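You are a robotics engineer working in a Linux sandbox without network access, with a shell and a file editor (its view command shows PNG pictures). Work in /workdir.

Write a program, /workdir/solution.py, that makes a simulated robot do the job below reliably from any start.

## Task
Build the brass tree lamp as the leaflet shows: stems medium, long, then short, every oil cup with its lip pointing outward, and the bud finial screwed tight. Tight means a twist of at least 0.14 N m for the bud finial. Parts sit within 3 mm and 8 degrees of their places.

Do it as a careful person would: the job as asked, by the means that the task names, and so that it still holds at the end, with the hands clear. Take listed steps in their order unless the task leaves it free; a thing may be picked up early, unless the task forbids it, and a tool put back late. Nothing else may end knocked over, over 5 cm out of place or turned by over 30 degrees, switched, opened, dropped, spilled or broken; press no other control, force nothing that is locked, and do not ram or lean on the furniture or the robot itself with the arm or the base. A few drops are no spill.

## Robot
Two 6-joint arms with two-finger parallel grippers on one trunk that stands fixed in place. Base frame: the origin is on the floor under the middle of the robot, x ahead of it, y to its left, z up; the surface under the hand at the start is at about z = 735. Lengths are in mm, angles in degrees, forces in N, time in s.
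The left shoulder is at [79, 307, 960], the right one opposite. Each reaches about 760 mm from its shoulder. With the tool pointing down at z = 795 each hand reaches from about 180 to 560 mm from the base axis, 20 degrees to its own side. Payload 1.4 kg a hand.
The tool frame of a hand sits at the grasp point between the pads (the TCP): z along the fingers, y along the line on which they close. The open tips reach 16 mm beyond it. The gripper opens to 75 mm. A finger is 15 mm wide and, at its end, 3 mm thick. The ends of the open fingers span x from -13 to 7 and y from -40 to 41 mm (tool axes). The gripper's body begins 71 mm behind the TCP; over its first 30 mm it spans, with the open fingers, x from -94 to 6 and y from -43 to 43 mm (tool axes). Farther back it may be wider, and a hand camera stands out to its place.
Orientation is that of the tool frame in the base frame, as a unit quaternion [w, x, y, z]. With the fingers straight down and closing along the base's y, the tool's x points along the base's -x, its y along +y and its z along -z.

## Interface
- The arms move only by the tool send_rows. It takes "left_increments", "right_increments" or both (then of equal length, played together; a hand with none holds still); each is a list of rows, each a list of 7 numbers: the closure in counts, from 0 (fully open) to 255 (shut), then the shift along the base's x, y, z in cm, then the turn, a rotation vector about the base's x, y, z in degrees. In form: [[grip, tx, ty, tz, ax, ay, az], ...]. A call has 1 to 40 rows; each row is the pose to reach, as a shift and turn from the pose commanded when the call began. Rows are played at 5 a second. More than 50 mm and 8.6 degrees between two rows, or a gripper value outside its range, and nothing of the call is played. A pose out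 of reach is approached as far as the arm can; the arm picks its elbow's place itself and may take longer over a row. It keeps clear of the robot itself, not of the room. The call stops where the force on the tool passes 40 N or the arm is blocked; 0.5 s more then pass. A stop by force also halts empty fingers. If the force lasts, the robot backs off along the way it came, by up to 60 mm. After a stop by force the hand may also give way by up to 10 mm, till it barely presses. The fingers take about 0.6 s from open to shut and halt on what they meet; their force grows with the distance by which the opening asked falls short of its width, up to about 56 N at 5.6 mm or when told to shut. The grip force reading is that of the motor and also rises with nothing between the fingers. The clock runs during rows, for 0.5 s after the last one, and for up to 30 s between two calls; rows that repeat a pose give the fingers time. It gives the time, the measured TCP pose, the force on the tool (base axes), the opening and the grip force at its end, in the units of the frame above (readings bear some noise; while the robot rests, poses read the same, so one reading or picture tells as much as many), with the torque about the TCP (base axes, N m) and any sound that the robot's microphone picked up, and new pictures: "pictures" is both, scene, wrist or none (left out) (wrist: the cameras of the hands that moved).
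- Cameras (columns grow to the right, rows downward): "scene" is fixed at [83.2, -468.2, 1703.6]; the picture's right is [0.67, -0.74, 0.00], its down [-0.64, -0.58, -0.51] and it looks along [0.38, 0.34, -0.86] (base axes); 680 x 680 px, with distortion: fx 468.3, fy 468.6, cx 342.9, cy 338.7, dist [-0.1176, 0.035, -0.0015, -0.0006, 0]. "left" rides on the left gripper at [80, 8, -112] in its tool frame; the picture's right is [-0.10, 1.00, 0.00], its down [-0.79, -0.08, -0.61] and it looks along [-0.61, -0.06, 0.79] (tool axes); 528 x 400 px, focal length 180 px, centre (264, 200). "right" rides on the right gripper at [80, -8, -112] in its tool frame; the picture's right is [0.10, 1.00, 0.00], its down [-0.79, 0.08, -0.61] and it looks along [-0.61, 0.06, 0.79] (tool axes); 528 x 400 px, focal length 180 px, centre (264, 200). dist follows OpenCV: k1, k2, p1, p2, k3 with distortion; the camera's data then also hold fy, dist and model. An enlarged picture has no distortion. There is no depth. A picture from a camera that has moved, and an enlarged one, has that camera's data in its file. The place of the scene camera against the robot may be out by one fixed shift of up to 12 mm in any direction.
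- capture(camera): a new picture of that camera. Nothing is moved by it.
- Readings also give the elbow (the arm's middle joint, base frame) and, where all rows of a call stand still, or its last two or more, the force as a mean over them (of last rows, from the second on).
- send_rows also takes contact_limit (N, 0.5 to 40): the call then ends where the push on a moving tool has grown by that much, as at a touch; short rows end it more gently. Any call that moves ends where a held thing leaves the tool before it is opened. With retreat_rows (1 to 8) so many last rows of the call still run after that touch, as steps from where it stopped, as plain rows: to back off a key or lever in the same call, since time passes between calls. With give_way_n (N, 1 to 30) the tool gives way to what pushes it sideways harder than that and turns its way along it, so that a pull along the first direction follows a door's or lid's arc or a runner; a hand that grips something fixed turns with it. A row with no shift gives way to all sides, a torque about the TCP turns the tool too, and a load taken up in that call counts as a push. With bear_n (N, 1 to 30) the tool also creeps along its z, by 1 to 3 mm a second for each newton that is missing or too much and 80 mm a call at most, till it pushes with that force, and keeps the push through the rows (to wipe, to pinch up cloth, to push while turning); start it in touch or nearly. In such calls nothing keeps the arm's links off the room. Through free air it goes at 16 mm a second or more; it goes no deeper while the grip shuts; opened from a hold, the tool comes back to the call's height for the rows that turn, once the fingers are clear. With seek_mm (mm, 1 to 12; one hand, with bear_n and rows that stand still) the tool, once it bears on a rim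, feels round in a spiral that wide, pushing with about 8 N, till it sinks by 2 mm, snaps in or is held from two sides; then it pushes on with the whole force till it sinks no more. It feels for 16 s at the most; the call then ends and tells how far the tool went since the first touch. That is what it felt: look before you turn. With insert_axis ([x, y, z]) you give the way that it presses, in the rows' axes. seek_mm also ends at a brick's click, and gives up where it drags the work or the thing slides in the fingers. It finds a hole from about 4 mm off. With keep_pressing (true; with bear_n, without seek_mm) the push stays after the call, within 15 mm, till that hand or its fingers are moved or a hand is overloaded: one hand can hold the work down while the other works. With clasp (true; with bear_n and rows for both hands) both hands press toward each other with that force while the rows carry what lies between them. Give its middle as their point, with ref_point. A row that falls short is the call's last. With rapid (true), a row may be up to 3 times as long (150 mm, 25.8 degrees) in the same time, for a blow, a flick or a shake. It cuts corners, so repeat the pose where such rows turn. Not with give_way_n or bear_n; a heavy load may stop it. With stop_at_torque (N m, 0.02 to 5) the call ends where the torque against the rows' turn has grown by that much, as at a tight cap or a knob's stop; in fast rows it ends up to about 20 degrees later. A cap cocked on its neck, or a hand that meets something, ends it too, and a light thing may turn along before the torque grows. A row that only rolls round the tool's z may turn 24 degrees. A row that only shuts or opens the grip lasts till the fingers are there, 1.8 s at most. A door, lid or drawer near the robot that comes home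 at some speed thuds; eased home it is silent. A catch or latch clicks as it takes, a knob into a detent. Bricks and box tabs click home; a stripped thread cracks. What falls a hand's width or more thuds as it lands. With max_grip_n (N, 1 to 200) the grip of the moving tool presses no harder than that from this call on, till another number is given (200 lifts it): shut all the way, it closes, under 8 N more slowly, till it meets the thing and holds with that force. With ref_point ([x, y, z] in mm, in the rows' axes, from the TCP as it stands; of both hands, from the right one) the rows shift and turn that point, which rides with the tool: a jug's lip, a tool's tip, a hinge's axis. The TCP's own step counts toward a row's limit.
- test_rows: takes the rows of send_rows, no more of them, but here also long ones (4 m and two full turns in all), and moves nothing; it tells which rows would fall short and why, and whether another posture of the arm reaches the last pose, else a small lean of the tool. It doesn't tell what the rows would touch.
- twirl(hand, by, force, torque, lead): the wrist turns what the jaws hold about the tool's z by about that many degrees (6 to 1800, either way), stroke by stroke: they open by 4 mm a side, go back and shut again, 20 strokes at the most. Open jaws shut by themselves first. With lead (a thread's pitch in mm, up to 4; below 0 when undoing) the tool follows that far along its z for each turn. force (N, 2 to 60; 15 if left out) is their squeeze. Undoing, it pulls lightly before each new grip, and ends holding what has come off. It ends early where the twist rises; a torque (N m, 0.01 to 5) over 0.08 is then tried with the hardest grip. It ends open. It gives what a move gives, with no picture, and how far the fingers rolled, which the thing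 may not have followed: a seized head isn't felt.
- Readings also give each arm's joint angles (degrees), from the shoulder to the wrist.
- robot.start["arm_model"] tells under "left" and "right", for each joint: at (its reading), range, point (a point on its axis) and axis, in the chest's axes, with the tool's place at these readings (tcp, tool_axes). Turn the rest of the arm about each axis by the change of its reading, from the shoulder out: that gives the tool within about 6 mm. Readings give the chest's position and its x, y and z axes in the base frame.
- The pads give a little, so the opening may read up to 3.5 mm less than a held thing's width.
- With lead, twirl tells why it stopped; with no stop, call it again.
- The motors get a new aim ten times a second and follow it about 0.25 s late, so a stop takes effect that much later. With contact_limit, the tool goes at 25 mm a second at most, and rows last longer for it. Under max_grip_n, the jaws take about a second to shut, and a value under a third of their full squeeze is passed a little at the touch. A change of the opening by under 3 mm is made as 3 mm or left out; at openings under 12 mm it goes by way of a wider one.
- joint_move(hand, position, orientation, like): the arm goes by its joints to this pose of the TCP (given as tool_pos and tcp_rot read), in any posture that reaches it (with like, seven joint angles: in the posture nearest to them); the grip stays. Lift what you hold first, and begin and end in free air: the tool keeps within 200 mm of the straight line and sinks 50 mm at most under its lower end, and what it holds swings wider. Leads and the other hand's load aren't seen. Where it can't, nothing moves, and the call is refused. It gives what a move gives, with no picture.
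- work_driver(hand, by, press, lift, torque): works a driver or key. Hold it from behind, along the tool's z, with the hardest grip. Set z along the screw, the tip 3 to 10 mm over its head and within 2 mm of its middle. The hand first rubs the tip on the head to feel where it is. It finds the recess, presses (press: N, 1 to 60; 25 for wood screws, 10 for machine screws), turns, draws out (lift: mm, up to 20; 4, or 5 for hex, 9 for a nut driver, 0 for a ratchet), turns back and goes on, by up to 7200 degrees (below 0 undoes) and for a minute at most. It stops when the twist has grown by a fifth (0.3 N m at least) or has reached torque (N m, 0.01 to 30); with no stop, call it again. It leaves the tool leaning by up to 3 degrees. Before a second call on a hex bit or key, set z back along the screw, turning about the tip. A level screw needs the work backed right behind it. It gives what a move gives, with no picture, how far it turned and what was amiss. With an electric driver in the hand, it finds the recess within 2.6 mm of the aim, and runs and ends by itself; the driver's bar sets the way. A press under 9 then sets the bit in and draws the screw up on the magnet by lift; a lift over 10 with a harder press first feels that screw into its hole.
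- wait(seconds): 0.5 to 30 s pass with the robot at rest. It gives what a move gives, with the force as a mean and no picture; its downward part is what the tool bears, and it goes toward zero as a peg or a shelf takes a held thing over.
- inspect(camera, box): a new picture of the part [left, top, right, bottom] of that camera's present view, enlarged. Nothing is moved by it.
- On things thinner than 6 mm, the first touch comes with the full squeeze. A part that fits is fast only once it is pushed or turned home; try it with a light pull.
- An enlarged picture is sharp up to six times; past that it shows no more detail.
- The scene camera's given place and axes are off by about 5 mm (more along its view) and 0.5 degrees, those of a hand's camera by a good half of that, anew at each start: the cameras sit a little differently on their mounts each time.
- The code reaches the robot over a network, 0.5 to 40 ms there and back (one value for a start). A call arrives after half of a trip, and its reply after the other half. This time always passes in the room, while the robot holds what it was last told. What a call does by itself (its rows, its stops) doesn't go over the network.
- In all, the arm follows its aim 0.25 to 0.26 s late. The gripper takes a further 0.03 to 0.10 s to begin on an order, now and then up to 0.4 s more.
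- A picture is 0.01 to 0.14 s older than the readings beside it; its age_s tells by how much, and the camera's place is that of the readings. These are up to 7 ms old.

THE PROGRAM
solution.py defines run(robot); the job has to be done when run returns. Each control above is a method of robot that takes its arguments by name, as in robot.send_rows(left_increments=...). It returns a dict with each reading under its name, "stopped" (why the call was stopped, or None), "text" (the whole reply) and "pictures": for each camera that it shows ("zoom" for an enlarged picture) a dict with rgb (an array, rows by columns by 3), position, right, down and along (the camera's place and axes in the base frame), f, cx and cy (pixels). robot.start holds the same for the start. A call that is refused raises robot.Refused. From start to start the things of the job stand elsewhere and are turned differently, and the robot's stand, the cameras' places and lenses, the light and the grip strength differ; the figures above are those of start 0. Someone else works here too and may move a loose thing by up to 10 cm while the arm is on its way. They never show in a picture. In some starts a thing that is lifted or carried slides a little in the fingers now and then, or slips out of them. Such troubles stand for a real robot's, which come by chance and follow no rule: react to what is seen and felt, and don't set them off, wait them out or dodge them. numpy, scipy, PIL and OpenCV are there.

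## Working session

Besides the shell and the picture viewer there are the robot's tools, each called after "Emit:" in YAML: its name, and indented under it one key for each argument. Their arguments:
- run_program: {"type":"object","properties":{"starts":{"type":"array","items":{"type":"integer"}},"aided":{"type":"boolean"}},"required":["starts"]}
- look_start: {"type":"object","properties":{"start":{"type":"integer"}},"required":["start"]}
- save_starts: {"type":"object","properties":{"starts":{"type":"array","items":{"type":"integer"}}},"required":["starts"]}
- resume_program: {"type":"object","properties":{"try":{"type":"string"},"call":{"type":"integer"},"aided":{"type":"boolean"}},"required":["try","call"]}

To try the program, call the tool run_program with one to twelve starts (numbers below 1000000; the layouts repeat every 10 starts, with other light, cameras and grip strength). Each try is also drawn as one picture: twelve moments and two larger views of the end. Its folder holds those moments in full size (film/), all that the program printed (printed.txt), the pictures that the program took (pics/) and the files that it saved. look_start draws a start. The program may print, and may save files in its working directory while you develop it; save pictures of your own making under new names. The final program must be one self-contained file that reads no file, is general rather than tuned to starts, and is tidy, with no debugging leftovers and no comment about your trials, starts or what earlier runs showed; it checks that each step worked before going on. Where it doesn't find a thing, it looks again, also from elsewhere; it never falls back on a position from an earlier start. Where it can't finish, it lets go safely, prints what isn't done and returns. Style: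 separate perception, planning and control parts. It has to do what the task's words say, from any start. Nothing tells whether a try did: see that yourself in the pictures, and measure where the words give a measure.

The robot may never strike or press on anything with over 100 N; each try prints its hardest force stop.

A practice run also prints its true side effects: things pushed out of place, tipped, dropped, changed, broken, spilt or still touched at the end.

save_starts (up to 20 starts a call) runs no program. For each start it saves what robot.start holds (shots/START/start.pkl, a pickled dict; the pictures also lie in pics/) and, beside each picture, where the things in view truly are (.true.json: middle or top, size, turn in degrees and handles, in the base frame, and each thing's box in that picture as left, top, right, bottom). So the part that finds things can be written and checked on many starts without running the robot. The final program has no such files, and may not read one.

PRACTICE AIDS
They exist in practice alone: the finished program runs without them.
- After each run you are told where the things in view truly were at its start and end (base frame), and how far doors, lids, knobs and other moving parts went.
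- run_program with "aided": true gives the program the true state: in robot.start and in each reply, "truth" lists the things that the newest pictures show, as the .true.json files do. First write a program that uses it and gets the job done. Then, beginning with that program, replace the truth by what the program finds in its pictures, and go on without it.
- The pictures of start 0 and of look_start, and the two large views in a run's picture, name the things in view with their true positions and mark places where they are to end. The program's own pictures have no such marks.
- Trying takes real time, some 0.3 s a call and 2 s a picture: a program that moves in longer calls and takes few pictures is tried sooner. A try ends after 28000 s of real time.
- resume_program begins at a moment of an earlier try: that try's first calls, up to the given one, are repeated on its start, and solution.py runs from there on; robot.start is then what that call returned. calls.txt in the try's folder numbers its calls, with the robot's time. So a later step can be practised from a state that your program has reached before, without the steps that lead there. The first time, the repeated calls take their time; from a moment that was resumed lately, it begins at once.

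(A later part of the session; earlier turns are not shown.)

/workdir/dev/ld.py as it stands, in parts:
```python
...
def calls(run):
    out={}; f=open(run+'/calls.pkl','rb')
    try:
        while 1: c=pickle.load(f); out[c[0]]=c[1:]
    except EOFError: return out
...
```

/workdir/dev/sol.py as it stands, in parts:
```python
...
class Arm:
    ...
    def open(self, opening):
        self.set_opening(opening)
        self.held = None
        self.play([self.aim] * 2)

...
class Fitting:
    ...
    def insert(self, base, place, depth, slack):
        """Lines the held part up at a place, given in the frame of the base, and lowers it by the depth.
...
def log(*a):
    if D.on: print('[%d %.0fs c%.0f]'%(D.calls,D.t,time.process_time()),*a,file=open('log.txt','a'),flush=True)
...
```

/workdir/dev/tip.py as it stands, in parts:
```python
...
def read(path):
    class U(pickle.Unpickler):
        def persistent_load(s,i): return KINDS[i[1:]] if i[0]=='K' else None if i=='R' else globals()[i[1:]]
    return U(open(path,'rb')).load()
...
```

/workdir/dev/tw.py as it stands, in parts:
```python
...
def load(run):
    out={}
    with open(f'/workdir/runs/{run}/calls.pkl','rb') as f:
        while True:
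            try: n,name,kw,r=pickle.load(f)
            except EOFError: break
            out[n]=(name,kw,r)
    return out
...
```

View /workdir/runs/035_start272/film.png

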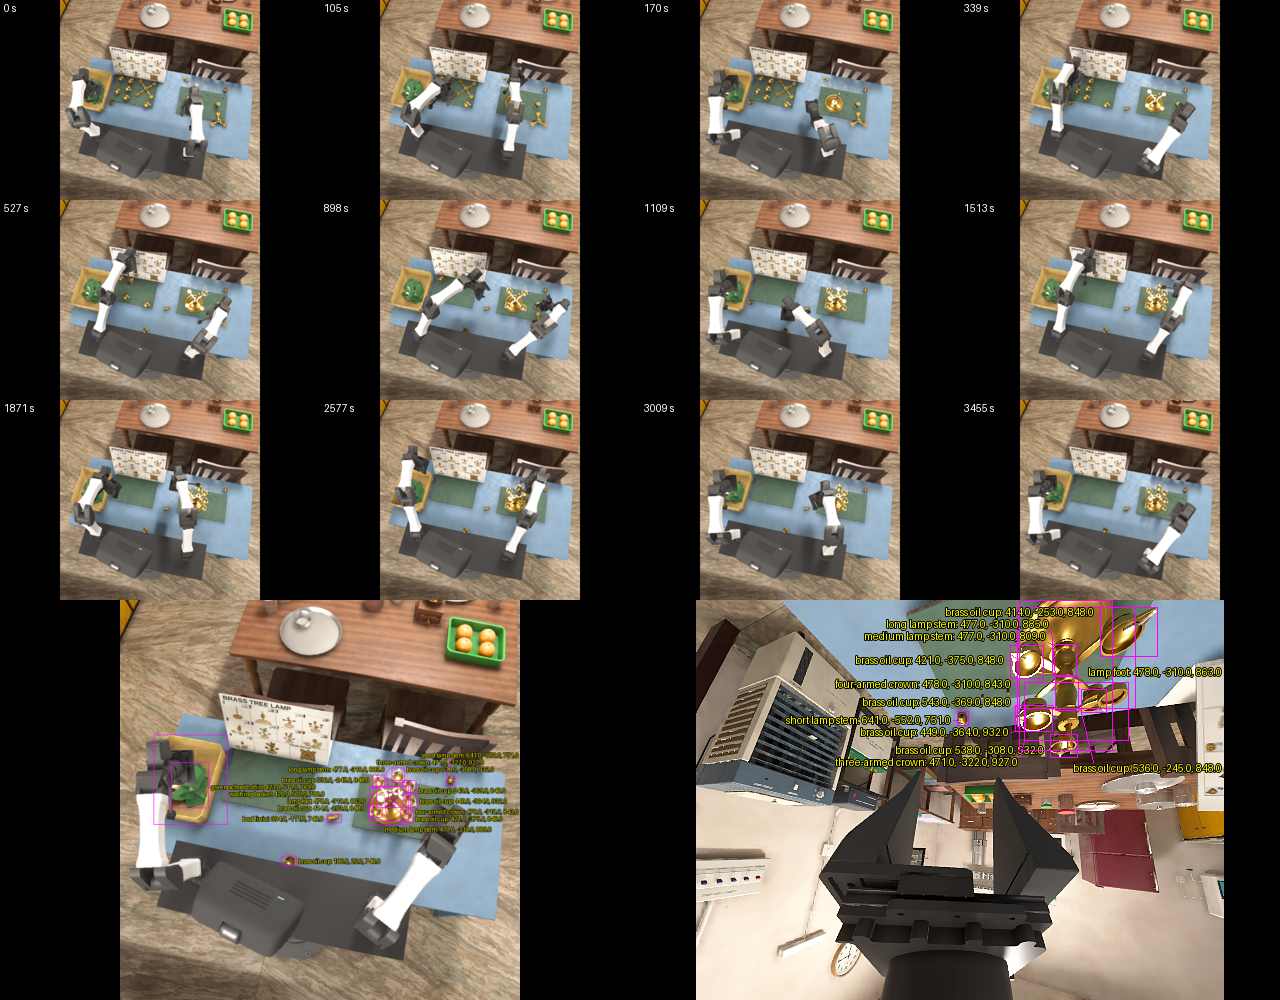

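```bash
cd /workdir && sed -n 55,78p runs/035_start272/log.txt | cut -c1-190; n=$(grep -n "are not to be seen" runs/035_start977/log.txt | cut -d: -f1); sed -n $((n-12)),$((n+12))p runs/035_start977/log.txt | cut -c1-190; cat > dev/cy.py <<'E'
import sys,glob,os; sys.path.insert(0,'dev')
from tw import *
for path in sorted(glob.glob('runs/02[2-7]_start*')+glob.glob('runs/035*')):
    run=os.path.basename(path)
    if not os.path.exists(path+'/calls.pkl'): continue
    L=open(path+'/log.txt').read().split('\n'); C=load(run)
    def at(tag,k=0):
        r=[int(l[1:].split()[0]) for l in L if tag in l]; return r[k] if r else None
    marks=[at('CKPT setting a cup on the three',0),at('CKPT fitting the short stem'),at('CKPT fitting the bud'),at('CKPT tightening'),at(' STOP ['),max(C)]
    if None in marks: continue
    out=[]
    for name,off,per in (('three-armed crown',30,120),('four-armed crown',0,90)):
        y=[(n,(t['yaw']-off+per/2)%per-per/2) for n in sorted(C) for t in C[n][2].get('truth') or [] if t['name']==name]
        out.append(' '.join('%3.0f'%[v for n,v in y if n<=m][-1] for m in marks))
    print(run.ljust(14),' | '.join(out),' backs',' '.join(l.split()[-1][:4] for l in L if 'crown back' in l))
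E
python3 dev/cy.py
```

```text
[88 132s c76] look medium stem 0.75 [ 0.3  -0.02  0.   -0.23  0.82 -0.39]
[91 137s c76] gripped medium stem width 36.2 of 37.2 [-0.17  0.14  0.14  1.37 -0.46 -1.13]
[93 139s c76] in hand medium stem 0.82 [ 0.29 -0.59 -0.44 -0.19 -0.01 -2.83] width 36.2
[95 142s c76] in hand medium stem 0.83 [-0.06  1.42  0.11  0.44 -0.18 -0.22] width 36.2
[99 148s c77] sight 0.94 0.89 [ 0.08 -0.03  0.02  0.33 -0.05 -0.49]
[99 148s c77] line up [ 0.26 -0.22 -0.    0.9  -0.44 -6.87] base [-0.02  0.06  0.15  0.57  0.68 -1.44]
[102 149s c77] sight 0.92 0.89 [ 0.03 -0.02  0.02 -0.03  0.01  0.02]
[102 149s c77] line up [ 0.31  0.04 -0.   -0.08 -0.25 -0.93] base [ 0.02  0.1  -0.02  0.32 -0.3  -1.23]
[104 152s c77] inserted 15.3 of 24.0
[104 152s c77] entered F [-0.9  0.4  5. ] M [0.   0.13 0.02] lag [-0.3  -0.15 -0.24  2.19 -0.27  0.74]
[108 154s c77] sight 0.65 0.88 [-0.27  7.32  0.9   1.44  0.43 -2.48]
[108 154s c77] line up [-1.82 -6.93  0.01  1.61 -0.11  1.01] base [-0.06  0.08 -0.07  0.91  0.1  -1.01]
[111 156s c77] sight 0.58 0.86 [-1.07 -2.47  1.16  0.75  1.07 -0.49]
[111 156s c77] line up [-1.61  2.07  0.   -1.15 -0.47  1.73] base [-0.02  0.06  0.18 -0.53  1.58 -0.12]
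[114 157s c78] sight 0.61 0.86 [ 0.6  -5.36 -0.8  -1.19 -0.89  0.77]
[114 157s c78] line up [ 0.99  6.51 -0.01 -1.99  0.82 -0.81] base [-0.04  0.04 -0.04 -1.11  1.23 -0.29]
[117 158s c78] sight 0.64 0.88 [-0.26  6.66 -0.04  0.35  0.12 -0.19]
[117 158s c78] line up [-0.09 -3.78 -0.    1.56 -1.02 -1.2 ] base [ 0.04  0.08 -0.14  0.55 -0.07 -1.07]
[120 159s c78] sight 0.66 0.88 [ 0.03  4.34 -0.32  0.12 -0.12 -0.6 ]
[120 159s c78] line up [-0.39 -6.48  0.02  2.95  0.    0.9 ] base [-0.16  0.1  -0.11  1.66  0.79 -0.54]
[123 160s c78] sight 0.86 0.86 [ 0.72  9.02 -0.7   0.97 -0.32 -3.89]
[123 160s c78] line up [ -0.36 -11.77   0.     3.68  -0.4    0.64] base [ 0.    0.08 -0.14  0.75  0.89 -0.39]
[124 162s c78] SETBACK the medium stem does not line up 
[124 162s c78] ==== CKPT fitting the medium stem
[162 233s c78] look four-armed crown 0.98 [-0.44 -0.08  0.14 -0.98 11.65  1.5 ]
[164 235s c78] look four-armed crown 0.97 [ 0.19  0.12  0.14 -0.34 -0.4   0.04]
[167 240s c78] gripped four-armed crown width 26.2 of 27.0 [-0.29 -0.05 -0.03  0.4  -0.18  0.53]
[169 242s c78] in hand four-armed crown 0.79 [ 0.65 -0.52  0.12 -0.51 -0.   -0.44] width 26.0
[171 247s c78] in hand four-armed crown 0.82 [-0.07 -0.18  0.   -0.38  0.21  0.32] width 26.0
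[175 252s c79] sight 0.90 0.98 [ 0.21  0.28  0.09  0.47 -0.04 -0.3 ]
[175 252s c79] line up [-0.27 -0.19  0.03  1.9  -0.28 -4.1 ] base [-0.16  0.06 -0.02  1.43  1.08 -0.32]
[178 254s c79] sight 0.89 0.97 [-0.07 -0.05  0.    0.07 -0.07 -0.17]
[178 254s c79] line up [-0.04  0.04 -0.27 -0.21 -0.23 -1.16] base [-0.17  0.07 -0.11  1.43  0.49 -0.38]
[180 258s c79] inserted 14.7 of 24.4
[180 258s c79] entered F [-6.5 -0.5  5.4] M [-0.02  0.08 -0.04] lag [-0.51  1.85 -0.02 -3.35  0.05 -2.33]
[184 259s c80] sight 0.24 0.96 [ 2.7  -0.26 -1.4   0.58  0.29 -3.72]
[184 259s c80] SETBACK the four-armed crown and its place are not to be seen 
[184 259s c80] ==== CKPT fitting the four-armed crown
[186 263s c80]   fit learn_posture [0.89 0.   0.  ] [ 0.18  0.15  0.12  0.28  0.51 -0.07]
[189 266s c80] in hand four-armed crown 0.24 [ 0.39  3.13  3.54 -0.37 -0.32  0.35] width 25.6
[192 270s c80] down F [ 0.4 -0.2 -3.8] M [-0.12 -0.13 -0.02] lag [ 0.49  0.52  0.23 -0.5   0.6  -0.9 ]
[197 275s c80]   fit learn_posture [0.92 0.   0.  ] [ 0.09 -0.02  0.25 -0.74  1.13  0.87]
[200 277s c80]   fit learn_posture [0.93 0.   0.82] [-0.15 -0.1   0.09  0.26  1.25 -1.58]
[201 277s c81]   found four-armed crown [ 280.69 -581.25  746.25] tilt 0 yaw 55 match 0.89
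[203 279s c81]   fit learn_posture [0.9 0.  0. ] [ 0.06 -0.15  0.19 -0.73  1.07  1.4 ]
[206 281s c81]   fit learn_posture [0.93 0.   0.73] [-0.04 -0.05  0.04  0.14  0.55 -1.79]
[207 281s c81]   found four-armed crown [ 280.76 -580.8   746.53] tilt 0 yaw 55 match 0.89
[211 290s c82]   fit find_foot [0.91]
[211 290s c82] ==== CKPT fitting the four-armed crown
022_start53      2   1   1   1   1   0 |   2   2   2   2   1   1  backs 0.0 0.0 0.0 0.0 0.0 0.0 0.0
022_start59      2   2   2   2   2   1 |   2   2   2   2   2   1  backs 0.0 0.0 0.0 0.0 0.0 0.0 0.0
022_start62      0   0   0   0   0  -3 |   2   2   2   2   2   0  backs 0.0 0.0 0.0 0.0 0.0 0.0 0.0
022_start64      2   2   2   2   2  -1 |  -1  -1  -1  -1  -1  -2  backs 9.83 0.0 0.0 0.0 0.0 0.0 0.0
022_start66      2   2   2   2   2  -1 |   0   0   0   0   0  -1  backs 3.47 0.0 0.0 0.0 0.0 0.0 0.0
022_start67      1   1   1   1   1  -1 |   0   0   0   0  -1  -2  backs 0.0 0.0 0.0 0.0 0.0 0.0 0.0
023_start70      2   2   2   2   2   0 |   2   2   2   2   1   0  backs 0.0 0.0 0.0 0.0 0.0 0.0 0.0
023_start71      2   2   2   2   2   0 |  -1  -1  -1  -1  -1  -2  backs 9.27 3.89 0.0 0.0 0.0 0.0 0.0
023_start72      1   1   1   1   1  -1 |   1   1   1   1   1  -1  backs 0.0 0.0 0.0 0.0 0.0 0.0 0.0
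023_start73      1   2   2   2   2   0 |   1   1   1   1   1   0  backs 0.0 0.0 0.0 0.0 0.0 0.0 0.0
023_start74      1   2   2   1   1  -1 |   2   2   2   2   2   1  backs 0.0 0.0 0.0 0.0 0.0 0.0 0.0
023_start75      1   3   3   3   2   1 |   2   2   2   2   2   2  backs 0.0 0.0 0.0 0.0 0.0 0.0 0.0
023_start78      2   2   2   2   1  -1 |   3   3   3   3   3   2  backs 0.0 0.0 0.0 0.0 0.0 0.0 0.0
023_start79      2   2   2   2   1   0 |   3   3   3   3   3   2  backs 0.0 0.0 0.0 0.0 0.0 0.0 0.0
024_start80      1   1   1   1   1  -1 |   2   2   2   2   2   1  backs 0.0 0.0 0.0 0.0 0.0 0.0 0.0
024_start83      2   2   2   2   1   0 |   2   2   2   2   2   1  backs 0.0 0.0 0.0 0.0 0.0 0.0 0.0
024_start84      2   3   3   3   2   1 |   1   1   1   1   1   0  backs 0.0 0.0 0.0 0.0 0.0 0.0 0.0
024_start85      2   2   2   2   2  -1 |   2   2   2   2   2   0  backs 0.0 0.0 0.0 0.0 0.0 0.0 0.0
024_start86      2   2   2   2   2   0 |   1   1   1   1   0   0  backs 0.0 0.0 0.0 0.0 0.0 0.0 0.0
024_start89      3   2   2   2   2   1 |   3   3   3   3   2   2  backs 0.0 0.0 0.0 0.0 0.0 0.0 0.0
027_start110     2   2   2   2   2  -1 |   2   2   2   2   2   0  backs 0.0 0.0 0.0 0.0 0.0 0.0 0.0
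027_start112     1   1   1   1   1  -1 |   1   1   1   1   1   0  backs 0.0 0.0 0.0 0.0 0.0 0.0 0.0
027_start114     2   2   2   2   1   0 |   1   1   1   1   1   0  backs 0.0 0.0 0.0 0.0 0.0 0.0 0.0
027_start117     2   3   3   3   2   1 |   1   1   1   1   1   0  backs 0.0 0.0 0.0 0.0 0.0 0.0 0.0
027_start118     1   2   2   2   2   0 |   2   2   2   2   2   0  backs 0.0 0.0 0.0 0.0 0.0 0.0 0.0
027_start127     2   2   2   2   2  -1 |   2   2   2   2   1   0  backs 0.0 0.0 0.0 0.0 0.0 0.0 0.0
035_start165     2   2   2   2   2   0 |   2   2   2   2   2   1  backs 0.0 0.0 0.0 0.0 0.0 0.0 0.0
035_start977     2   2   2   2   2   0 |   3   3   3   3   3   1  backs 0.0 0.0 0.0 0.0 0.0 0.0 0.0
```

```bash
cd /workdir && ls && ls dev | tail -50 && wc -l dev/src/*
```

```text
cases
dev
pics
runs
shots
solution.py
start0
view
s1.py
s2.py
sb.py
sl.py
sol.py
src
t1.py
t2.py
t3.py
t4.py
t5.py
t6.py
tc.py
tc2.py
tc3.py
tc4.py
tip.py
tip2.py
tip3.py
tip4.py
tip5.py
tip6.py
tip7.py
tip8.py
tw.py
tw2.py
v1.py
v2.py
v3.py
w1.py
w2.py
w3.py
w4.py
when.py
wk.py
wk0.py
wk1.py
wk2.py
wk3.py
wk4.py
wk5.py
wk6.py
x1.py
x10.py
x2.py
x3.py
x4.py
x7.py
x8.py
x9.py
   197 dev/src/a_geometry.py
   211 dev/src/b_models.py
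   593 dev/src/c_vision.py
   548 dev/src/d_planning.py
   179 dev/src/e_control.py
   308 dev/src/f_job.py
   614 dev/src/g_build.py
    80 dev/src/y_debug.py
  2730 total
```

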